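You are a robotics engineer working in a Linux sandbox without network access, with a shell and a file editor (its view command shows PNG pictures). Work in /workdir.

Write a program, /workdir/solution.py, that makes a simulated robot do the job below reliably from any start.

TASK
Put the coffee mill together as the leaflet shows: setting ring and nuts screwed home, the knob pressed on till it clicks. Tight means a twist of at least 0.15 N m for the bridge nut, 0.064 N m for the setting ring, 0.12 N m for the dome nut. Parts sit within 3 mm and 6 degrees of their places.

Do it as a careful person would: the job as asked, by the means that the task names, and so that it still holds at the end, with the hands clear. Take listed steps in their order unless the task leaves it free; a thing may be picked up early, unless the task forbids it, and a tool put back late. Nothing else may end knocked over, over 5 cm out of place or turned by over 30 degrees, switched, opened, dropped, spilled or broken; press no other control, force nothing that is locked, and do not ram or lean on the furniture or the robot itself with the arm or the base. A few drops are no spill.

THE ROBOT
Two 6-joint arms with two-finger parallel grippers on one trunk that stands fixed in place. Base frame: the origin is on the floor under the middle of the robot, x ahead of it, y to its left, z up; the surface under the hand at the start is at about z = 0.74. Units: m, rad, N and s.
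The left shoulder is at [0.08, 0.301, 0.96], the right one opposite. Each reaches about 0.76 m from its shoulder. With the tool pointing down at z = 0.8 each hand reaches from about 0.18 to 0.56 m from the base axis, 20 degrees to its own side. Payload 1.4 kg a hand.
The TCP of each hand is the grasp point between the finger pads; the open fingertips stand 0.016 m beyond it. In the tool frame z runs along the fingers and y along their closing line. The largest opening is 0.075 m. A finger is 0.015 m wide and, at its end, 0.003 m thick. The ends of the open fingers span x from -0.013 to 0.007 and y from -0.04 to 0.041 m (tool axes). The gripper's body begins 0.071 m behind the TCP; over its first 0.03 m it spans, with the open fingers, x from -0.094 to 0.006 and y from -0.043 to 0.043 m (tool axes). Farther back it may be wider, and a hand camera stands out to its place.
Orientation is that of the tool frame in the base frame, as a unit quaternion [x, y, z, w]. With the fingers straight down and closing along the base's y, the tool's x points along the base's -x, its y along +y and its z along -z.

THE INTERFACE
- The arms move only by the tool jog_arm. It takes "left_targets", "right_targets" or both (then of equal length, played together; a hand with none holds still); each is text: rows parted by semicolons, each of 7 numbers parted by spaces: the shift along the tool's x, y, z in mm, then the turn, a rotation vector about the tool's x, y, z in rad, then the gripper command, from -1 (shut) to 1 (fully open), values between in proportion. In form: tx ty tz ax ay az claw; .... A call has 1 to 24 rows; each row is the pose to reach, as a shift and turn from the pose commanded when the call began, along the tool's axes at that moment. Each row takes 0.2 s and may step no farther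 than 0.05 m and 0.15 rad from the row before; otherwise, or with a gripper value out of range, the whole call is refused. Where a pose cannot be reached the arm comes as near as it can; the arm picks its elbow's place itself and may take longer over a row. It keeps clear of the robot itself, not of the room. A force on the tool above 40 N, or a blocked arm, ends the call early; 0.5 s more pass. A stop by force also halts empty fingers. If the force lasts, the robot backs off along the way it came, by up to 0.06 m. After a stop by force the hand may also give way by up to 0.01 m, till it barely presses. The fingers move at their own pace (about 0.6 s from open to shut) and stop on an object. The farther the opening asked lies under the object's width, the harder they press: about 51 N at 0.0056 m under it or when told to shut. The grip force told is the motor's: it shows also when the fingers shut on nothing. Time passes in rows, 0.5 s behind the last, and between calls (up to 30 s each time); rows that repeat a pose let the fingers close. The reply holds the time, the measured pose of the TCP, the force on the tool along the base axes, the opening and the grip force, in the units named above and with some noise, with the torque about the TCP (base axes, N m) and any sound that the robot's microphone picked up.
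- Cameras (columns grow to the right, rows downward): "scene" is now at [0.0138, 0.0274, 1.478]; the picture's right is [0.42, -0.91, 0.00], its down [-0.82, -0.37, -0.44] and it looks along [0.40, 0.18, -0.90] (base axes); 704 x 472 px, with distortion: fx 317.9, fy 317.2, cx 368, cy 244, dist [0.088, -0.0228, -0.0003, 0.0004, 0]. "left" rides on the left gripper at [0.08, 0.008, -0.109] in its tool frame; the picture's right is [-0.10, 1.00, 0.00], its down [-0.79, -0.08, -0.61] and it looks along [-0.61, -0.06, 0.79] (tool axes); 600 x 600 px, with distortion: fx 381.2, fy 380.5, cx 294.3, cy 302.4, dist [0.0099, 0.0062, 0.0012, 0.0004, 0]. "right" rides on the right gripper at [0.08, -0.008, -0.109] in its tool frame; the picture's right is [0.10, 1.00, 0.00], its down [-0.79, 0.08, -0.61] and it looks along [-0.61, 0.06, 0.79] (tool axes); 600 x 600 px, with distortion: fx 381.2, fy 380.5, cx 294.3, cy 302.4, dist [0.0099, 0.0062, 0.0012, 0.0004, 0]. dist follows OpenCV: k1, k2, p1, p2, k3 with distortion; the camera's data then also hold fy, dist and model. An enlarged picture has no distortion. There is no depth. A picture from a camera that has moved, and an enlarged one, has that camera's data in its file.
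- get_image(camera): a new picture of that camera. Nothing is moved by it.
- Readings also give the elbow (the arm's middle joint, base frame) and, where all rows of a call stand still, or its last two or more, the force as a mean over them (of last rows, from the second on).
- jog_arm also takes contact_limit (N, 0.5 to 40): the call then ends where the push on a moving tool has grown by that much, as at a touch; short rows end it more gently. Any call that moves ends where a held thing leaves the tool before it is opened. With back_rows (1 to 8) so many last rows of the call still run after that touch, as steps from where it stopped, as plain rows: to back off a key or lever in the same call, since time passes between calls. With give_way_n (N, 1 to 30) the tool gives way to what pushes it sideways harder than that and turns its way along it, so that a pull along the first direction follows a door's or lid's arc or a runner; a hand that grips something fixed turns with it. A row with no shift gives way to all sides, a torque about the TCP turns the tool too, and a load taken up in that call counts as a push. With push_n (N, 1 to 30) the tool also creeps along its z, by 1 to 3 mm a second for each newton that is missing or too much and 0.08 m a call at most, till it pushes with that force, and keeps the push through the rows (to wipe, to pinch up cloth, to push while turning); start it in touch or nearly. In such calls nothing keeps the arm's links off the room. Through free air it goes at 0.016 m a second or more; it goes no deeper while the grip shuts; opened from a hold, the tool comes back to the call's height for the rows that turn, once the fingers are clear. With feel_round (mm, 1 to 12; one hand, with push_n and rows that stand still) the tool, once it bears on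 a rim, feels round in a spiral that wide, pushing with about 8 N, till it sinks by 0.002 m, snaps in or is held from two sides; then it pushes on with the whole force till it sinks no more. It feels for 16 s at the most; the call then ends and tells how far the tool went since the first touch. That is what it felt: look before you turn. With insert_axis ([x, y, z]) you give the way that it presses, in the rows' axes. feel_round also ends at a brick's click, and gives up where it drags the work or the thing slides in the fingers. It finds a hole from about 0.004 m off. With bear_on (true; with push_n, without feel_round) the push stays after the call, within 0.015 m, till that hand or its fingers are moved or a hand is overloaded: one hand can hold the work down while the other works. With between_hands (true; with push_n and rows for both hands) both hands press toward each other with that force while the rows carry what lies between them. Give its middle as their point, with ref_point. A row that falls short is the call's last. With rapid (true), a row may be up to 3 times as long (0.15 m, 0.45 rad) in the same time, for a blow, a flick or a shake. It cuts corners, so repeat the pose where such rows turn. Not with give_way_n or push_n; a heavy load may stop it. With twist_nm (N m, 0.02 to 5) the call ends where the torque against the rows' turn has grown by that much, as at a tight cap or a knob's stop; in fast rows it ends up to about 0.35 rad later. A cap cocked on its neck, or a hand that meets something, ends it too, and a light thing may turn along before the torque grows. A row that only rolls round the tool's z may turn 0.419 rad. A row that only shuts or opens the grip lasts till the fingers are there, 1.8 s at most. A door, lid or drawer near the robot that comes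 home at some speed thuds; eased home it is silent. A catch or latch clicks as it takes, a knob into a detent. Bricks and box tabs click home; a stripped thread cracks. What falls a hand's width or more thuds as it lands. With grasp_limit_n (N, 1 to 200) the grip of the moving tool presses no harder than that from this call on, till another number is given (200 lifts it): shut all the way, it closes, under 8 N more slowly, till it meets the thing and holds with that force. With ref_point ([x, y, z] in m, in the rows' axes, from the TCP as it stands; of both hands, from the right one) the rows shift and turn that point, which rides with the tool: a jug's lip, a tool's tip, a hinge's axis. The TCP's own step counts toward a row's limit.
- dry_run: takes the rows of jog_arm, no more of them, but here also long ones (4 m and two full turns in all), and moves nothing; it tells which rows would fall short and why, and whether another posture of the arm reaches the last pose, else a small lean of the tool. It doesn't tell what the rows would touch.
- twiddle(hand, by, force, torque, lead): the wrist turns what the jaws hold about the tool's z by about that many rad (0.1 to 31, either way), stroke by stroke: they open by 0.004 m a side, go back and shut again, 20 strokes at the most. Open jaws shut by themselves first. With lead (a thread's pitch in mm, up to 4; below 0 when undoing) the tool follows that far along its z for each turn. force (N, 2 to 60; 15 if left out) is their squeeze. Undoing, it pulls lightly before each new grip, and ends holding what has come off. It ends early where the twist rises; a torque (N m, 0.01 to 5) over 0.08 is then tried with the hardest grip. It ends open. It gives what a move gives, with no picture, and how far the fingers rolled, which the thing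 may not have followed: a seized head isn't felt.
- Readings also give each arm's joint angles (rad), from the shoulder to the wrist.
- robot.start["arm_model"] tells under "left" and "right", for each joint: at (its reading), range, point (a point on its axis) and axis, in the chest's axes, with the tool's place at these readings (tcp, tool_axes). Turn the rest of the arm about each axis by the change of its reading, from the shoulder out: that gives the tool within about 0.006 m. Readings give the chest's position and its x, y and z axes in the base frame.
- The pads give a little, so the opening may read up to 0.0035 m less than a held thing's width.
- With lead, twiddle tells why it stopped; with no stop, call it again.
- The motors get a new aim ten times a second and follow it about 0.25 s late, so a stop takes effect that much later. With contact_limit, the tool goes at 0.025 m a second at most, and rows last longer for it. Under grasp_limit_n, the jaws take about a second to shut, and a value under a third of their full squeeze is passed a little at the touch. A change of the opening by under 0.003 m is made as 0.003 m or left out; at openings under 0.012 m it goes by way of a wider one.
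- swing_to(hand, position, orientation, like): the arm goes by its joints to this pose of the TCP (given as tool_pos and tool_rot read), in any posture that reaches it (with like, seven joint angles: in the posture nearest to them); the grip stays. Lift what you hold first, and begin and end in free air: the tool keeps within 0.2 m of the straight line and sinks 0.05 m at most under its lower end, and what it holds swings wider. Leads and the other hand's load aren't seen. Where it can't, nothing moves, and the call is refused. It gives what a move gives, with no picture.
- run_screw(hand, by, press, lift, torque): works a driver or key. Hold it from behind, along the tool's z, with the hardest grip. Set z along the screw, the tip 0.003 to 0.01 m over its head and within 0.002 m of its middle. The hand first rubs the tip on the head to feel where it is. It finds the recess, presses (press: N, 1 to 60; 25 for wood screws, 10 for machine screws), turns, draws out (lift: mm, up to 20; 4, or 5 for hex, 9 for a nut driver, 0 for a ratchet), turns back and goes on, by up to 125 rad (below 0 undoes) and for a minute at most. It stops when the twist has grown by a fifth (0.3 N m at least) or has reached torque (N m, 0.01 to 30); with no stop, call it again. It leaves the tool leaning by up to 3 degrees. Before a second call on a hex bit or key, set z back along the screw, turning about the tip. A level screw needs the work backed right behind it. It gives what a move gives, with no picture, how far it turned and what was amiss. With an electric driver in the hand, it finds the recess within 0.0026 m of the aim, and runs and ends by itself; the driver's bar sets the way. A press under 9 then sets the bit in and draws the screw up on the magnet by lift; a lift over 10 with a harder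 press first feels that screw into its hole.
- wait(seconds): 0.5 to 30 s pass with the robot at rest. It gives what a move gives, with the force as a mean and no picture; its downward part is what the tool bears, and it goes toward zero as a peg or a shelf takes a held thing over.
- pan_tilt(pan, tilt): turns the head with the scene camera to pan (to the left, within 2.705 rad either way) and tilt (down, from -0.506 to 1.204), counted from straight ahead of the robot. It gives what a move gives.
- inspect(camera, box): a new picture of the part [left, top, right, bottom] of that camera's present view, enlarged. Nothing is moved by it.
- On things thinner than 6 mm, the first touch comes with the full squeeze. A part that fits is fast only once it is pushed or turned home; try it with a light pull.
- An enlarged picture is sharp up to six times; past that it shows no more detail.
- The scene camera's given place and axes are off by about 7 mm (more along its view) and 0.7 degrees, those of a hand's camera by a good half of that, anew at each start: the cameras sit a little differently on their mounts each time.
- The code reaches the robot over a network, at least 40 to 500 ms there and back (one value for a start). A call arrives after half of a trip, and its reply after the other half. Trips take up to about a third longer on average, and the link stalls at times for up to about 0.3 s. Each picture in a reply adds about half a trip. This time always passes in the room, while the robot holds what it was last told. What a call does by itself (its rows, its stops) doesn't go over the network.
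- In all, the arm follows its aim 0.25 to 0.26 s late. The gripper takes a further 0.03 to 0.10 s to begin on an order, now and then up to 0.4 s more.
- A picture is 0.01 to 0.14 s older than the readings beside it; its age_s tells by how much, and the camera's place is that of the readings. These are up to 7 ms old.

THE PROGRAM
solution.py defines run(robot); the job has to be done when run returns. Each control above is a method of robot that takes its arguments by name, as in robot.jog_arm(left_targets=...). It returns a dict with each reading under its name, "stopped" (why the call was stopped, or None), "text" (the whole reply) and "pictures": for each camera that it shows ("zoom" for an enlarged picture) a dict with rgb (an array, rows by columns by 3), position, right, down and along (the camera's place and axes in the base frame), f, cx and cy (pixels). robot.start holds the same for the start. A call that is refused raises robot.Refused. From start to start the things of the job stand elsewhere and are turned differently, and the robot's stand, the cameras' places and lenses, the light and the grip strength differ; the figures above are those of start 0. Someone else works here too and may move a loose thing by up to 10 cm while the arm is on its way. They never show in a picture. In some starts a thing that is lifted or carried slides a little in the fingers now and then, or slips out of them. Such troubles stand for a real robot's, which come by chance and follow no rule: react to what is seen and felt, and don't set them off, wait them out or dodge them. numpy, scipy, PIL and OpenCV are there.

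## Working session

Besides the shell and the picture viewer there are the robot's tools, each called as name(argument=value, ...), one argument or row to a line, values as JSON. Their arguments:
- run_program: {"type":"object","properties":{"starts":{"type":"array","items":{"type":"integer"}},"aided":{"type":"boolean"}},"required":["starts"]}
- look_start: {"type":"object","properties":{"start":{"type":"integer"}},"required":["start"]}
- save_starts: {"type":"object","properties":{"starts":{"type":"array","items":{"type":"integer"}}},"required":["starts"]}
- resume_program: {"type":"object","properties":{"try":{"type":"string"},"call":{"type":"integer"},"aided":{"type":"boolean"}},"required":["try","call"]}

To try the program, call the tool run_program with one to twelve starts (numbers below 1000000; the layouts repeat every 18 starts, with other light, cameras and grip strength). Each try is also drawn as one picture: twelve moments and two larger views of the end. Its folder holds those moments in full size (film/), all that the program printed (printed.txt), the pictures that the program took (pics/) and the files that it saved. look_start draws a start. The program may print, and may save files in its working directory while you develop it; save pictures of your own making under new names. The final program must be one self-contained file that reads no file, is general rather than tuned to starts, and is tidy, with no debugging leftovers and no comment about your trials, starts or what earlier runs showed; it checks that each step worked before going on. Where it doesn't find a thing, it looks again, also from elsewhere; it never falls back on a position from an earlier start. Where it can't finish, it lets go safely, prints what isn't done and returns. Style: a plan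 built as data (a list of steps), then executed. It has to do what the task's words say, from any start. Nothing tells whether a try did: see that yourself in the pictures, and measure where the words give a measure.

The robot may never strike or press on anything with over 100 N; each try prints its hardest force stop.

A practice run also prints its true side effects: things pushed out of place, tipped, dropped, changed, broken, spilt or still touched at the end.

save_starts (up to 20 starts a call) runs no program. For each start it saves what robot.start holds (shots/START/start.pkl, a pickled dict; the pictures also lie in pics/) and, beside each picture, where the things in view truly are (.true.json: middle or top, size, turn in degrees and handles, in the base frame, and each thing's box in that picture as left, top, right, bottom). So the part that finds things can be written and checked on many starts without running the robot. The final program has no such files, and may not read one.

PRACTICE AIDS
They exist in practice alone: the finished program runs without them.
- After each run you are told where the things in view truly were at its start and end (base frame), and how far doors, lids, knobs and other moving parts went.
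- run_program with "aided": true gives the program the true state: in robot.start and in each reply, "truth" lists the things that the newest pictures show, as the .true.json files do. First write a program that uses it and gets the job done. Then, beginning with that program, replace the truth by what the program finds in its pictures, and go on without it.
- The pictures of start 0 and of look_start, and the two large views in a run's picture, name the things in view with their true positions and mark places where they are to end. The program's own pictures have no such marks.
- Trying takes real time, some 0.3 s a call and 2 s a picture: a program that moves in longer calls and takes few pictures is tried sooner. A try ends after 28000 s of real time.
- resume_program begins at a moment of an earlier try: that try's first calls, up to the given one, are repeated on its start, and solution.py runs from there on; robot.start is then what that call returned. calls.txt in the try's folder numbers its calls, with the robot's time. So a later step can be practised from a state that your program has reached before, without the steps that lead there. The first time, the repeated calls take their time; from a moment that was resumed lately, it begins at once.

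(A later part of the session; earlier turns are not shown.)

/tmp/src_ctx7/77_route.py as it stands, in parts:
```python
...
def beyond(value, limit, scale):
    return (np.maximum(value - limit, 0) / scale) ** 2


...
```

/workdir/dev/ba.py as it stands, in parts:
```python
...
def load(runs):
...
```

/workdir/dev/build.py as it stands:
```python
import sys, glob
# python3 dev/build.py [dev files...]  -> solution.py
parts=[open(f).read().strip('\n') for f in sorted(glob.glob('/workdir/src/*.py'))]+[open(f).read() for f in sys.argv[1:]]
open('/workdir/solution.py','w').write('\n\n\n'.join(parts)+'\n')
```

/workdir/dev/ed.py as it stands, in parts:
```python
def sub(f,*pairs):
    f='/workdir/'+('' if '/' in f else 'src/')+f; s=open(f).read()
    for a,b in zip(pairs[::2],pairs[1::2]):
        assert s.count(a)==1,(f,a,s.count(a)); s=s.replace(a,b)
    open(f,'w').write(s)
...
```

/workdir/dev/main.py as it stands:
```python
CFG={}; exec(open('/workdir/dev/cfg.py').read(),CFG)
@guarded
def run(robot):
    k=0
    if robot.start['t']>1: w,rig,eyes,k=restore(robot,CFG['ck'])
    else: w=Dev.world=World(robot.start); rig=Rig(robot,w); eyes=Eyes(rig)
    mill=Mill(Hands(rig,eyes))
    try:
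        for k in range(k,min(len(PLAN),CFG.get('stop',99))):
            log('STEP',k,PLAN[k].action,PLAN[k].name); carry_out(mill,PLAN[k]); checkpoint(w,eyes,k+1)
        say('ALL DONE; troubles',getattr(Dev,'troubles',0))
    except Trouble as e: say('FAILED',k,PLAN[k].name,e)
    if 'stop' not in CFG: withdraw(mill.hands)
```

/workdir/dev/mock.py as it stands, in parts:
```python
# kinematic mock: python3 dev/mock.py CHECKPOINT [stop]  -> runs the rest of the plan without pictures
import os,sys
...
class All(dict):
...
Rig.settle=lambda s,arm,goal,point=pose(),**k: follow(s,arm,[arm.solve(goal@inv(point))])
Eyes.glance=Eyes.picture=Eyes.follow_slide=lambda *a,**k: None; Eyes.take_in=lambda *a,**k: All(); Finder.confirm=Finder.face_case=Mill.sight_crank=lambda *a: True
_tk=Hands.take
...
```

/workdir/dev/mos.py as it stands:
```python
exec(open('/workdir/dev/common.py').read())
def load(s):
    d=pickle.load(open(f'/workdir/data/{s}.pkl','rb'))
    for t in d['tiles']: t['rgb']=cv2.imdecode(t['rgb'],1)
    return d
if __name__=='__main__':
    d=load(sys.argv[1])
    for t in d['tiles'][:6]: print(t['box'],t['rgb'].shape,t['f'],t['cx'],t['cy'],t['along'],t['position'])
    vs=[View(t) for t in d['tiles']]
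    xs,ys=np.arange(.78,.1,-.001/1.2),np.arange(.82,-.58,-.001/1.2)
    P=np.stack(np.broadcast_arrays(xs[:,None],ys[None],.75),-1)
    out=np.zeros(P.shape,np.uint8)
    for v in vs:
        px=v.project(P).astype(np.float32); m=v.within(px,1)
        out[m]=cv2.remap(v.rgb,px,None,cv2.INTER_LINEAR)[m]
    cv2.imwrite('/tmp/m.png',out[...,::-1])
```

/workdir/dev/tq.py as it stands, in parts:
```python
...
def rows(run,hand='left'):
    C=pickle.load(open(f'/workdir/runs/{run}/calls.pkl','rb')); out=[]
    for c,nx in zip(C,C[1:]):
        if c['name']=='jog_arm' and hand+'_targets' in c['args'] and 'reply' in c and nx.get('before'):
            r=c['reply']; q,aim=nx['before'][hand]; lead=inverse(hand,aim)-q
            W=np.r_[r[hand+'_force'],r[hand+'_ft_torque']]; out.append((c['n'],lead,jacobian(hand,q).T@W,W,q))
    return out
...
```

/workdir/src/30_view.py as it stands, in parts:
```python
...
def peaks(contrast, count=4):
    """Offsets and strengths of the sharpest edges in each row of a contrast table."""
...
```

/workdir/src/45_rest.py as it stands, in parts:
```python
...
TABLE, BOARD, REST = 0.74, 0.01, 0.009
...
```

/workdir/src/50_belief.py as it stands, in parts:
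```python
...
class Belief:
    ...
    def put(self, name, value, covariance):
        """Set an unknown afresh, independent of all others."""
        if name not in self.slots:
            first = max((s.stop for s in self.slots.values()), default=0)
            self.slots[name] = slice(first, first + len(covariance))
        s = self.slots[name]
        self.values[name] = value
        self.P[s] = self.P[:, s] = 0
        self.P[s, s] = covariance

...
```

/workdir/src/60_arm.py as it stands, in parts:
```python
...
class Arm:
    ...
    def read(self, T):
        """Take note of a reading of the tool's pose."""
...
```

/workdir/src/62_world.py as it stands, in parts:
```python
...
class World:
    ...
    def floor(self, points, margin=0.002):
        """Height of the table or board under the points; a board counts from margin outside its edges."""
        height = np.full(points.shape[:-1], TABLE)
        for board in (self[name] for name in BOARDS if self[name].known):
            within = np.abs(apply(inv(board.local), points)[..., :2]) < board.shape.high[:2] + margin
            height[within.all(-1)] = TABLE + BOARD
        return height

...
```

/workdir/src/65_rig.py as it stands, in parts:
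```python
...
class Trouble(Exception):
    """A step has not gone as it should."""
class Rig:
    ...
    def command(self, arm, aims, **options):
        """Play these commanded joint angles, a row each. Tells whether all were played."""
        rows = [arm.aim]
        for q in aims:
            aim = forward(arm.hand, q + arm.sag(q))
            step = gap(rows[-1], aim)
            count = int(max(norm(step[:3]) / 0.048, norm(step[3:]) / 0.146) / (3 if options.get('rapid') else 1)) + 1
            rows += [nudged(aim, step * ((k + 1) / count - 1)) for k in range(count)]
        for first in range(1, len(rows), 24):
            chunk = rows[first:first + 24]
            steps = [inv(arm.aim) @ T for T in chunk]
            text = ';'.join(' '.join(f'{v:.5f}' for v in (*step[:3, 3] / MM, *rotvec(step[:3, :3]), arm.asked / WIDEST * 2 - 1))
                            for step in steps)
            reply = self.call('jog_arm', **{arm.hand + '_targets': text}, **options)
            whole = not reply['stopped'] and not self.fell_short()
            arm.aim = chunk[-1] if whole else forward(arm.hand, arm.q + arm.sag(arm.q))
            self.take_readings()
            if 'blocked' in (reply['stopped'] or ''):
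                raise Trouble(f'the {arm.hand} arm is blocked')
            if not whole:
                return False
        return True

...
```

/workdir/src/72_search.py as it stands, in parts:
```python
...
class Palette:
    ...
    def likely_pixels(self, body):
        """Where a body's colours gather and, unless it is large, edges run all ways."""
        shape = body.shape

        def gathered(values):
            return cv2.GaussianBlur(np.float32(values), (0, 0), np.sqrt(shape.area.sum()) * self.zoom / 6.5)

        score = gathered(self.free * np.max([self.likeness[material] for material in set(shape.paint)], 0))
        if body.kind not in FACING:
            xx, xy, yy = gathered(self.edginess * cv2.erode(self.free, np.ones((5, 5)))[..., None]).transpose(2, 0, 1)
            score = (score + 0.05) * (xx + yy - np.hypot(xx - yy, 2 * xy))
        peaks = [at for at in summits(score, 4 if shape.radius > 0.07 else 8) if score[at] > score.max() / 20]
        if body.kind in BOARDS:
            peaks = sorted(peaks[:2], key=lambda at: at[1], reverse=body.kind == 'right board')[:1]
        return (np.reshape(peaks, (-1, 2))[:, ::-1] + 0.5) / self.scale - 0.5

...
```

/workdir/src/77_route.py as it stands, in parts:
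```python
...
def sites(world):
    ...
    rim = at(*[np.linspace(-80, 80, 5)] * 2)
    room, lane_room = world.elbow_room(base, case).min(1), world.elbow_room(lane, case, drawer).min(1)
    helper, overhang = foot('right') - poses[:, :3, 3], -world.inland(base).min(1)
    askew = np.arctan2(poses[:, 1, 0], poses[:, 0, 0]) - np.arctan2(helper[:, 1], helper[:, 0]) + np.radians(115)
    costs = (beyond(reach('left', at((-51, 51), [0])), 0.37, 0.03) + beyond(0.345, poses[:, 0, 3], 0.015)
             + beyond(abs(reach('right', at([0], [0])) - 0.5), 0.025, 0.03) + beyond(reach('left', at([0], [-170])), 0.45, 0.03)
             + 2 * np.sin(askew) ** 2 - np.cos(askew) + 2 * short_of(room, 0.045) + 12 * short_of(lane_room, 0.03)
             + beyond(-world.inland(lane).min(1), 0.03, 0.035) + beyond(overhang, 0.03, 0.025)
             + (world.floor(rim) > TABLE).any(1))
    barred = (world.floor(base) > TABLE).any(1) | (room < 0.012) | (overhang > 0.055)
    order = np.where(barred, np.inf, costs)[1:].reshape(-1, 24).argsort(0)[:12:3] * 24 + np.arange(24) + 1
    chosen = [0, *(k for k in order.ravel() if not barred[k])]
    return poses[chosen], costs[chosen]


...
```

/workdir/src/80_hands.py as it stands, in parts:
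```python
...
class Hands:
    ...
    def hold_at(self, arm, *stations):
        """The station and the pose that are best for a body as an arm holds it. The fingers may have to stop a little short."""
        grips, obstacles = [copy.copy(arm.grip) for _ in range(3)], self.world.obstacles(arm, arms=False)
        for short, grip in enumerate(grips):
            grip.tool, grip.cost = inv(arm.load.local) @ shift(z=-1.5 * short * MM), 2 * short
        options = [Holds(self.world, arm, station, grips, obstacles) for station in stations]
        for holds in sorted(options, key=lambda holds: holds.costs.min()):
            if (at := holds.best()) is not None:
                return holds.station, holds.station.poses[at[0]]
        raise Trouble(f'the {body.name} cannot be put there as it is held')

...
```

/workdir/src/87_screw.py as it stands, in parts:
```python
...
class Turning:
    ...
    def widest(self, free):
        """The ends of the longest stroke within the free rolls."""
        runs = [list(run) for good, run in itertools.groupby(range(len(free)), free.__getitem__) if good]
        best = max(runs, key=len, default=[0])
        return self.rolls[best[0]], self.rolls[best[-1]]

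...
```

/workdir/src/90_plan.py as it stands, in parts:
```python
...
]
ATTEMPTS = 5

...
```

```bash
cd /workdir && sed -n 98,126p src/30_view.py; grep -n "outline(" src/* dev/*.py | head; grep -n "\.rim" dev/*.py | head -3; sed -n 120,192p dev/hooks.py | cut -c1-200
```

```text
def outline(view, shape, T, others=(), count=200):
    """Points on the visible edges of a shape at T (camera's frame), in the shape's own frame.

    Returns the points, the edge each is on, and whether it lies on a silhouette."""
    eye = -T[:3, :3].T @ T[:3, 3]
    facing = np.einsum('ijk,ik->ij', shape.sides, eye - shape.ends[:, 0]) > 0
    rim = facing[:, 0] != facing[:, 1]
    edges = np.flatnonzero(rim | shape.crease & facing[:, 0])
    ends = apply(T, shape.ends[edges])
    edges, ends = edges[ends[:, :, 2].max(1) > 0.02], ends[ends[:, :, 2].max(1) > 0.02]
    seen = np.clip(view.pixels(ends), -view.size, 2 * view.size)
    length = np.linalg.norm(seen[:, 1] - seen[:, 0], axis=1)
    total = np.cumsum(length)
    if not len(edges) or total[-1] < 8:
        return np.zeros((0, 3)), np.zeros(0, int), np.zeros(0, bool)
    marks = np.arange(1.0, total[-1], max(2.0, total[-1] / (count * 8)))
    k = np.searchsorted(total, marks)
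    part = ((total[k] - marks) / length[k])[:, None]
    edges = edges[k]
    points = shape.ends[edges, 0] * part + shape.ends[edges, 1] * (1 - part)
    there = apply(T, points)
    keep = np.flatnonzero((there[:, 2] > 0.02) & view.within(view.pixels(there)))
    if len(keep) > 1.5 * count:
        keep = keep[np.linspace(0, len(keep) - 1, int(1.5 * count)).astype(int)]
    keep = keep[~hidden(there[keep], [(shape, T), *others])]
    return points[keep], edges[keep], rim[edges[keep]]

src/30_view.py:100:def outline(view, shape, T, others=(), count=200):
src/55_match.py:8:        self.points, self.edges, self.rim = outline(view, shape, T, others, count)
dev/ba.py:41:        p,e,rim=outline(view,sh,T,[x for x in sol if x[1] is not T],count)
dev/fingerfit.py:28:        p,e,rim=outline(s['v'],sh,T,[x for x in sol if x[1] is not T],250)
def wrap_log(cls,name,f):
    old=getattr(cls,name)
    def new(self,*a,**k):
        r=old(self,*a,**k); f(self,r,*a,**k); return r
    setattr(cls,name,new)
def stat(rig,arm):
    r=rig.reply; return 'Mz',r[arm.hand+'_ft_torque'][2],'F',np.array(r[arm.hand+'_force']),'lead',(arm.lead*1e3).round(0),'open',arm.opening,r[arm.hand+'_grasp_force']
wrap_log(Screwing,'twist',lambda s,r: log('TWIST',round(r,2),*stat(s.rig,s.arm)))
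wrap_log(Screwing,'roll',lambda s,r,to,pitch=0,pace=0: pitch and log('ROLL',r,round(s.last-s.first,1),*stat(s.rig,s.arm)))
wrap_log(Screwing,'regrip',lambda s,r,*a: log('OVER',np.array(s.mill.offset(s.step)),[t for k in(s.body.kind,'spindle','case') for t in [[(round(x['centre'][2]*1e3),x['yaw']) for x in Dev.truth.get(k,
wrap_log(Mill,'line_up',lambda s,r,arm,goal,*a: log('LINED',arm.load.name,mm(gap(arm.load.T,goal())).round(1),'z',round((inv(s.case.T)@arm.load.T)[2,3]*1e3,1)))
wrap_log(Mill,'enter',lambda s,r,arm,goal,step,mouth,*a,**k: log('PASSED' if r else 'BLOCKED',mouth,mm(gap(arm.load.T,goal(mouth))).round(1),*stat(s.rig,arm)))
wrap_log(Hands,'let_go',lambda s,r,arm,*a: log('LETGO'))
for _n in('slide','shut','lower','screw','press','point'): wrap_log(Mill,_n,lambda s,r,step,*a: log('DONE',step.action,step.name,np.array(s.offset(step)),tr(s.world[step.name].kind)))
_fs=Eyes.follow_slide
def follow_slide(self,view,body,pinch):
    P=self.belief.P.copy(); _fs(self,view,body,pinch)
    if np.abs(P-self.belief.P).max()>0: log('SLIDE?',body.name)
Eyes.follow_slide=follow_slide
wrap_log(Rig,'press',lambda s,r,arm,force,*a,**k: norm(force)>2 and log('PRESS',force,r,arm.T[:3,3]*1e3,*stat(s,arm)))
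wrap_log(Turning,'end_at',lambda s,r,roll: log('ENDAT',round(roll,2),round(s.rolled(),2),s.arm.opening,tr('spindle'),tr('crank'),np.degrees(yaw_of(s.arm.T))))
_steady=Screwing.steady
def steady(self):
    t=time.process_time(); _steady(self); log('STEADY',self.first,self.last,self.helper.q,'lean',np.degrees(angle(self.helper.T[:3,2],-UP)),self.helper.opening,time.process_time()-t)
Screwing.steady=steady
_anchor=Rig.anchor
def anchor(self,arm):
    q,l,t=arm.q,arm.lead,Dev.t; _anchor(self,arm); False and log('ANCHOR',arm.hand,(l*1e3).round(0),((arm.q-q)*1e3).round(0),round(Dev.t-t,1))
Rig.anchor=anchor
def _tinit(self,*a): Exception.__init__(self,*a); log('TROUBLE',*a); Dev.troubles=getattr(Dev,'troubles',0)+1
Trouble.__init__=_tinit
_best=Search.best
def best(self,body,px):
    t=time.process_time(); r=_best(self,body,px); log(f'      ? {body.name} m{r.merit:.2f} q{r.fit.quality if r.fit else 0:.2f}',r.rest and r.rest.middle.round(3),f'{time.process_time()-t:.1f}s')
    if r.fit: self.view.__dict__.setdefault('traces',[]).append((r.fit,r.merit>.45))
    return r
Search.best=best
wrap_log(Search,'adopt',lambda s,r,body,find: (log('FOUND',body.name,round(find.merit,2),apply(body.T,body.shape.centre).round(3),last_gap(body)),s.view.camera!='scene' and overlay(s.view,s.view.trace
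def last_gap(body):
    ts=Dev.truth.get(body.kind)
    if not ts: return ''
    T=body.T; c=apply(T,body.shape.centre); t=min(ts,key=lambda t:norm(t['centre']-c)); d=(c-t['centre'])*1e3
    return f"err {d[0]:.0f} {d[1]:.0f} {d[2]:.0f} tilt {np.degrees(angle(T[:3,2],UP)):.0f}/{t['tilt']}"+('' if body.shape.turned else f" yaw {np.degrees(wrap(yaw_of(T)-np.radians(t['yaw']))):.0f}")
wrap_log(Finder,'search',lambda s,r,view: (overlay(view,view.__dict__.get('traces',[]),f'{Dev.n:04d}'),log('MISSING',[b.name for b in s.missing()])))
wrap_log(Finder,'confirm',lambda s,r,arm,body: log('CONFIRM',body.name,r,last_gap(body)))
wrap_log(Finder,'face_case',lambda s,r: log('FACED',last_gap(s.world['case'])))
wrap_log(Finder,'view_of',lambda s,r,arm,point,*a: log('VIEW',arm.hand,point.round(2),r is not None,arm.q))
wrap_log(Hands,'lift',lambda s,r,arm,way: log('LIFTED',arm.load.name,mm(gap(inv(arm.grip.tool),arm.load.local)).round(1),*stat(s.rig,arm)))
wrap_log(Hands,'put_down',lambda s,r,arm,*a: log('PUT'))
_pref=preference
def preference(*a):
    r=_pref(*a); log('VOTE',round(r,2)); return r
_sites=sites
def sites(w):
    t=time.process_time(); P,c=_sites(w); k=c.argmin(); log('SITES',P[0][:2,3],round(np.degrees(yaw_of(P[0]))),c[0].round(1),'best',P[k][:2,3],round(np.degrees(yaw_of(P[k]))),c[k].round(1),len(c),f'{t
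def rel_err(w,body):
    tb,tc=Dev.truth.get(body.kind),Dev.truth.get('case')
    if not tb or tb[0]['n']!=Dev.n: return np.full(3,np.nan)
    c=apply(body.T,body.shape.centre); t=min(tb,key=lambda t:norm(t['centre']-c)); k=w['case']
    return (c-t['centre']-(apply(k.T,(0,0,.064))-tc[0]['centre']))*1e3
_glance=Eyes.glance
def glance(self,body,dry=False):
    b=self.belief; keep=dict(b.values),b.P.copy(); rel=lambda: apply(inv(self.world['case'].T)@body.T,body.shape.centre)*1e3
    r0=rel(); r=_glance(self,body); d=self.world['case'].T[:3,:3]@(rel()-r0); e=rel_err(self.world,body)
    log('GLANCE',dry,body.name,round(r[body].quality,2) if body in r else None,'before',(e-d).round(1),'after',e.round(1),'sight',body.parent.T[:3,:3]@SIGHT)
    if dry: b.values.update(keep[0]); b.P=keep[1]
    return r
Eyes.glance=glance
def _dry(s,r,arm,goal,*a):
    if getattr(Dev,'lastgrip',None) is not arm.grip: Dev.lastgrip=arm.grip; s.eyes.glance(arm.load,True)
if os.path.exists('/workdir/dev/DRY'): wrap_log(Mill,'line_up',_dry)
wrap_log(Mill,'sight_crank',lambda s,r,arm: log('CRANK',r,last_gap(s.world['crank'])))
wrap_log(Eyes,'measure_all',lambda s,r,view,bodies,b: (r[0]<=.44 or hasattr(view,'low')) and view.f<450 and view.camera!='scene' and (setattr(view,'low',1),log('RELOC',round(r[0],2),bodies[0].name)))
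```

```bash
cd /workdir && python3 - <<'EOF'
exec(open('/workdir/dev/ed.py').read())
sub('30_view.py','''    Returns the points, the edge each is on, and whether it lies on a silhouette."""''','''    Returns the points and the edge that each is on."""''',
 "    rim = facing[:, 0] != facing[:, 1]\n    edges = np.flatnonzero(rim | shape.crease & facing[:, 0])","    edges = np.flatnonzero((facing[:, 0] != facing[:, 1]) | shape.crease & facing[:, 0])",
 "np.zeros(0, int), np.zeros(0, bool)","np.zeros(0, int)","return points[keep], edges[keep], rim[edges[keep]]","return points[keep], edges[keep]",
 "def outline(view","def visible_edges(view")
sub('55_match.py',"self.points, self.edges, self.rim = outline(","self.points, self.edges = visible_edges(")
sub('50_belief.py',"first = max((s.stop","used = max((s.stop","slice(first, first + len","slice(used, used + len")
sub('65_rig.py',"for first in range(1, len(rows), 24):\n            chunk = rows[first:first + 24]","for k in range(1, len(rows), 24):\n            chunk = rows[k:k + 24]")
sub('80_hands.py',"raise Trouble(f'the {body.name} cannot be put there","raise Trouble(f'the {arm.load.name} cannot be put there")
sub('87_screw.py',"runs = [list(run) for good, run in","runs = [list(rolls) for good, rolls in")
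sub('72_search.py',"peaks = [at for at in summits","spots = [at for at in summits","peaks = sorted(peaks[:2]","spots = sorted(spots[:2]","np.reshape(peaks, (-1, 2))","np.reshape(spots, (-1, 2))")
sub('90_plan.py',"ATTEMPTS = 5","ATTEMPTS = 8")
sub('77_route.py',"             + (world.floor(rim) > TABLE).any(1))","             + beyond(0.25, lane[..., 0].min(1), 0.015) + (world.floor(rim) > TABLE).any(1))")
sub('dev/mock.py',"Eyes.take_in=lambda *a,**k: All()","Eyes.take_in=lambda s,*a,**k: {b:1 for b in s.world.bodies.values()}")
EOF
echo "tmax=3400" > dev/cfg.py; python3 dev/lint.py; time dev/mk.sh 8 6 1 3
```

```text
shadow turned in stood
shadow turned in __init__
shadow about in unsettle
attrs never read set()
long lines [] lines 2845
L6 | case L0 >0e1.8 @0.34,0.13,120 c-0.9 | drawer L1 >0e1.7 | burr L10 >10e1.8 | spindl L3 >3e1.5 L7 >7e1.5 L47 >50e1.6 | funnel L14 >31e2.4 | bridge L1 >0e1.7 | bush L20 >20e1.8 | nut1 L0 >0e2.1 stroke4.1 | nut2 L20 >20e1.4 stroke4.1 | thrust R30 >30e1.2 | settin R30 >30e1.2 stroke2.5 | lock L1 >0e1.8 | crank L20 >20e1.9 | dome R30 >30e1.1 stroke4.1 | knob R37 >40e1.8 L10 >10e1.6 85s
L8 | case L0 >0e1.3 @0.33,0.07,105 c2.9 | drawer L15 >10e1.7 | burr L2 >0e1.7 | spindl L46 >50e1.6 | funnel L29 >31e1.8 | bridge L10 >10e1.7 | bush R19 >20e1.4 | nut1 L10 >10e1.6 stroke4.1 | nut2 L0 >0e1.4 stroke4.1 | thrust R20 >20e1.4 | settin R21 >20e1.4 stroke3.1 | lock R8 >10e1.3 | crank R10 >10e0.9 | dome R35 >31e1.5 R1 >20e1.3 stroke4.1 | knob R47 >30e1.5 106s
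L1 | case L10 >10e2.0 @0.34,0.20,120 c2.7 | drawer L1 >0e1.8 | burr L22 >20e1.6 | spindl L0 >0e1.8 | funnel L31 >31e1.9 | bridge L1 >0e1.8 | bush L20 >20e2.0 | nut1 L0 >0e2.1 stroke4.2 | nut2 L20 >20e1.5 stroke4.1 | thrust L9 >10e1.7 | settin R10 >10e1.5 L0 >0e1.9 stroke3.1 | lock L2 >0e1.9 | crank L1 >0e1.8 | dome L0 >0e1.8 stroke4.1 | knob R22 >50e2.4 L10 >0e1.5 88s
L3 | case L0 >0e1.5 @0.34,0.08,120 c0.4 | drawer L10 >10e1.8 | burr L0 >0e1.7 | spindl L0 >0e1.6 | funnel L31 >31e1.7 | bridge L0 >0e1.5 | bush R20 >20e1.4 | nut1 L20 >20e1.6 stroke4.1 | nut2 L36 >51e2.3 R1 >20e1.4 stroke4.1 | thrust R19 >20e1.3 | settin R20 >20e1.3 stroke2.1 | lock L1 >0e1.6 | crank R20 >20e1.1 | dome L20 >20e1.4 stroke4.1 | knob R10 >10e1.4 101s
real	3m28.204s
user	6m18.812s
sys	0m1.253s
```

```bash
cd /workdir && cat dev/det.py | head -30; (timeout 500 python3 dev/det.py 109 2>&1 | tail -25 | cut -c1-150) 
```

```text
exec(open('/workdir/dev/mos.py').read().split("if __name__")[0])
exec(open('/workdir/dev/hooks.py').read().split('class Dev')[0])
class R: start=pickle.load(open('/workdir/shots/0/start.pkl','rb'))
ORDER=['left board','right board','case','funnel','drawer','bridge','crank','ring burr','spindle','setting ring','knob','thrust washer','bush','lock washer','bridge nut 1','bridge nut 2','dome nut']
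_b=Search.best
def best(s,body,px):
    t=time.process_time(); r=_b(s,body,px); s.last=tuple(r)+(0,len(px),time.process_time()-t,s.tint(body.shape,s.view.T@r[1].T) if r[1] else 0); return r
Search.best=best
def detect(s,verbose=True):
    d=load(s); w=World(R.start); rig=Rig(R,w); eyes=Eyes(rig)
    for h,a in w.arms.items(): a.q=d['q'][h]
    wv=View(d['whole']); wv.camera='scene'; v=stitched(d['tiles'],1600.); v.camera='scene'; res={}
    se=Search(eyes,wv); se.find(w['leaflet']); res['leaflet']=se.last
    v.T=eyes.camera(v).T; f=eyes.measure(v,w['leaflet'],[]); print('leaflet',round(res['leaflet'][0],2),f and round(f.quality,2),w['leaflet'].T[2,:2]); se=Search(eyes,v)
    for n in ORDER: se.find(w[n]); res[n]=se.last
    errs={}
    for n,r in res.items():
        b=w[n]; ts=[t for t in d['things'] if TRUE_NAMES.get(t['name'],t['name'])==b.kind]
        if b.known and ts:
            c=apply(b.T,b.shape.centre); t=min(ts,key=lambda t:norm(t['centre']-c)); errs[n]=(c-t['centre'])*1e3,t
    med=np.median([e for e,_ in errs.values()],0)*(1,1,0); print('==',s,med,round(sum(r[5] for r in res.values())),'s')
    for n,r in res.items():
        b=w[n]; txt=f'{n:14s} m{r[0]:.2f} q{r[1].quality if r[1] else 0:.2f} c{r[6]:.2f} n{r[4]} {r[5]:.1f}s'; bad=r[0]<.55
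        if n in errs:
            e,t=errs[n]; tl=np.degrees(angle(b.T[:3,2],UP)); yw=np.degrees(wrap(yaw_of(b.T)-np.radians(t['yaw']),np.pi if n in('bridge','leaflet') else 2*np.pi))*(not b.shape.turned)
            txt+=f" {(e-med).round(0)} tilt {tl:.0f}/{t['tilt']} yaw {yw:.0f}"; bad|=norm(e-med)>(15 if n=='leaflet' else 5) or abs(tl-t['tilt'])>8 or abs(yw)>3
        if verbose or bad: print(txt)
    im=(255*(v.rgb/255)**.75).astype(np.uint8)
    for b in w.known():
        for x in Trace(v,b.shape,inv(v.T)@b.T,(),400 if b.shape.radius>.1 else 60).pixels: cv2.circle(im,tuple(np.rint(x).astype(int)),1,(0,255,0),-1)
Traceback (most recent call last):
  File "/workdir/dev/det.py", line 34, in <module>
    for s in sys.argv[1:]: detect(s,len(sys.argv)==2)
                           ~~~~~~^^^^^^^^^^^^^^^^^^^^
  File "/workdir/dev/det.py", line 14, in detect
    v.T=eyes.camera(v).T; f=eyes.measure(v,w['leaflet'],[]); print('leaflet',round(res['leaflet'][0],2),f and round(f.quality,2),w['leaflet'].T[2,:2])
                                                                                                                    ^^^^^^^^^
AttributeError: 'Sighting' object has no attribute 'quality'
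```

```bash
cd /workdir && sed -i "s/f=eyes.measure(v,w\['leaflet'\],\[\]);/f=eyes.measure(v,w['leaflet'],[]).fit;/" dev/det.py; (timeout 550 python3 dev/det.py 108 109 110 111 2>&1 | tail -25 | cut -c1-150) > /tmp/d1.txt & (timeout 550 python3 dev/det.py 112 113 114 115 2>&1 | tail -25 | cut -c1-150) > /tmp/d2.txt; wait; cat /tmp/d1.txt /tmp/d2.txt
```

```text
leaflet 0.95 0.97 [-0.  0.]
== 108 [-6.43 -7.49 -0.  ] 6 s
dome nut       m0.57 q0.61 c0.88 n8 0.2s [1. 1. 1.] tilt 10/0 yaw 0
leaflet 0.95 0.98 [-0.01 -0.  ]
== 109 [-6.97  7.4  -0.  ] 6 s
case           m0.76 q0.77 c0.72 n4 0.5s [ 1.  1. -1.] tilt 0/0 yaw -180
funnel         m0.22 q0.31 c0.25 n8 0.4s
leaflet 0.95 0.98 [0. 0.]
== 110 [-2.12 -0.74 -0.  ] 6 s
leaflet 0.96 0.98 [ 0. -0.]
== 111 [-6.45 -0.73 -0.  ] 6 s
bridge nut 1   m0.70 q0.70 c0.84 n8 0.3s [-0.  0.  1.] tilt 0/180 yaw 0
leaflet 0.95 0.97 [-0. -0.]
== 112 [-4.02  0.14 -0.  ] 6 s
leaflet 0.94 0.94 [ 0. -0.]
== 113 [-10.52   1.9   -0.  ] 6 s
case           m0.76 q0.77 c0.83 n4 0.4s [ 2.  0. -1.] tilt 0/0 yaw -180
funnel         m0.53 q0.57 c0.77 n8 0.2s [-0.  1. -0.] tilt 14/13 yaw 0
leaflet 0.95 0.97 [-0. -0.]
== 114 [-11.46  11.69  -0.  ] 6 s
case           m0.81 q0.82 c0.81 n4 0.4s [ 2.  0. -1.] tilt 1/0 yaw -179
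spindle        m0.58 q0.61 c0.63 n8 0.8s [-6. -1. -0.] tilt 96/97 yaw -0
dome nut       m0.61 q0.61 c0.58 n8 0.2s [ 7. -3. -0.] tilt 0/0 yaw 0
leaflet 0.95 0.98 [-0.  0.]
== 115 [-1.17 -2.55 -0.  ] 6 s
case           m0.76 q0.76 c0.77 n4 0.4s [ 1.  0. -1.] tilt 0/0 yaw 180
dome nut       m0.91 q0.95 c0.57 n8 0.2s [0. 1. 1.] tilt 11/0 yaw 0
```

```bash
cd /workdir && sed -n 45,82p src/40_shapes.py; cat src/45_rest.py
```

```text
def turned(paint, profile):
    return Shape([(paint, profile)], turned=True)


SHAPES = {
    'case': case_shape(),
    'drawer': drawer_shape(),
    'ring burr': turned('steel', lathe([(15.0, 0), (21.8, 0), (21.8, 17.4), (21.3, 17.9), (18.7, 17.9), (15.0, 0)], 36)),
    'spindle': turned('steel', lathe([(0, 0), (4.0, 0), (4.0, 5.0), (13.5, 5.0), (13.5, 10.0), (6.7, 27.0), (3.9, 27.0),
                                      (3.9, 82.2), (3.1, 83.0), (3.1, 94.1), (2.4, 94.1), (2.4, 103.2), (0, 103.2)], 20)),
    'funnel': turned('brass', lathe([(22.6, 0.3), (26.0, 0.3), (26.0, 8.5), (41.8, 35.8), (39.7, 35.8), (22.6, 8.7),
                                     (22.6, 0.3)], 44)),
    'bridge': bridge_shape(),
    'bush': turned('copper', lathe([(4.4, 0.2), (6.9, 0.2), (6.9, 6.2), (10.9, 6.2), (10.9, 14.0), (10.3, 14.8),
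                                    (4.4, 14.8), (4.4, 0.2)])),
    'bridge nut': turned('brass', tube(3.5, 9.6, 10.9, 0.6)),
    'thrust washer': turned('red', tube(4.6, 14.0, 1.9)),
    'setting ring': turned('brass', tube(4.3, 17.75, 8.9, 0.7)),
    'lock washer': turned('steel', tube(4.6, 11.9, 1.8)),
    'crank': crank_shape(),
    'dome nut': turned('steel', lathe([(0, 0), (8.6, 0), (8.6, 12.2), (4.0, 15.8), (0, 15.8)])),
    'knob': turned('walnut', lathe([(0, 0.2), (8.4, 0.2), (9.0, 6.6), (13.5, 21.0), (13.8, 23.6), (11.5, 31.2),
                                    (5.8, 33.9), (0, 34.8)])),
    'left board': board_shape(lathe([(9, 9.6), (9, 20), (4.5, 20), (4.5, 9.6)], 16, (92, 8)),
                              block(28, 36, -84, -48, 9.6, 19), block(88, 96, -84, -48, 9.6, 19)),
    'right board': board_shape(peg(-13.5, 92.5, (8, 9.6), (8, 19), (3.8, 19), (3.8, 23)),
                               peg(-92, 4.5, (8, 9.6), (8, 19), (3.8, 19), (3.8, 23)), peg(-92, 90, (3.5, 9.6), (3.5, 23)),
                               block(-18, -10, -10, 18, 9.6, 19), block(47, 55, -10, 18, 9.6, 24)),
    'leaflet': Shape([('paper', capped(*(np.array([(x, -96.5, 0), (x, 96.5, 0), (x, 50, 265)], float)
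                                         for x in (-210, 210))))]),
}
NAMES = [name for kind in SHAPES for name in ((kind + ' 1', kind + ' 2') if kind == 'bridge nut' else (kind,))]
# What the heavier things weigh in the hand (kg), and where (mm).
MASSES = {'case': (0.45, (0, 0, 40)), 'drawer': (0.08, (0, -60, 15)), 'ring burr': (0.08, (0, 0, 8)), 'spindle': (0.08, (0, 0, 27)),
          'funnel': (0.08, (0, 0, 20)), 'bridge': (0.1, (0, 0, 4)), 'setting ring': (0.06, (0, 0, 4)),
          'crank': (0.05, (27, 0, 7))}
# ---------------------------------------------------------------- how things lie

# The table's height, a board's thickness, and the height of the rests on a board.
TABLE, BOARD, REST = 0.74, 0.01, 0.009
# Turned things that can lie on their side, and by how much their axis is then off the vertical (degrees).
LYING = {'spindle': 96.8, 'bush': 90, 'bridge nut': 90, 'setting ring': 90, 'dome nut': 88, 'knob': 74, 'ring burr': 90}
UPENDED = ('ring burr', 'funnel', 'bush')
BOARDS = ('left board', 'right board')
FACING = (*BOARDS, 'leaflet')
ON_RESTS = ('bridge', 'crank', 'thrust washer', 'lock washer')


def spun(T, count):
    """The pose turned about its own z in even steps."""
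    return np.array([T @ turn(z=2 * np.pi * k / count) for k in range(count)])


def postures(kind, downhill):
    """The ways in which a thing may rest: its turn, whether it leans off a step, and how unusual that is."""
    shape = SHAPES[kind]
    if not shape.turned:
        return [(T, False, 0.0) for T in spun(pose(), 44) if kind not in FACING or T[0, 1] > 0.6]
    standing = [(pose(), False, 0.0)] + [(turn(x=np.pi), False, 0.04)] * (kind in UPENDED)
    most = np.arcsin(min(BOARD / shape.high[0] * 1.2, 0.7))
    leaning = [(turn(*np.cross(UP, unit(downhill)) * tilt) @ T, True, odd + 0.03) for T, _, odd in standing
               for tilt in np.linspace(most, 0, 3, endpoint=False) if norm(downhill) and kind != 'spindle']
    sideways = [(T @ turn(y=np.radians(LYING[kind])), False, 0.03)
                for T in spun(pose(), 44 if kind == 'spindle' else 16) if kind in LYING]
    return standing + leaning + sideways
```

```bash
cd /workdir && python3 dev/build.py dev/hooks.py dev/main.py && cp -r src /workdir/dev/src_036
```

```text
(no output)
```

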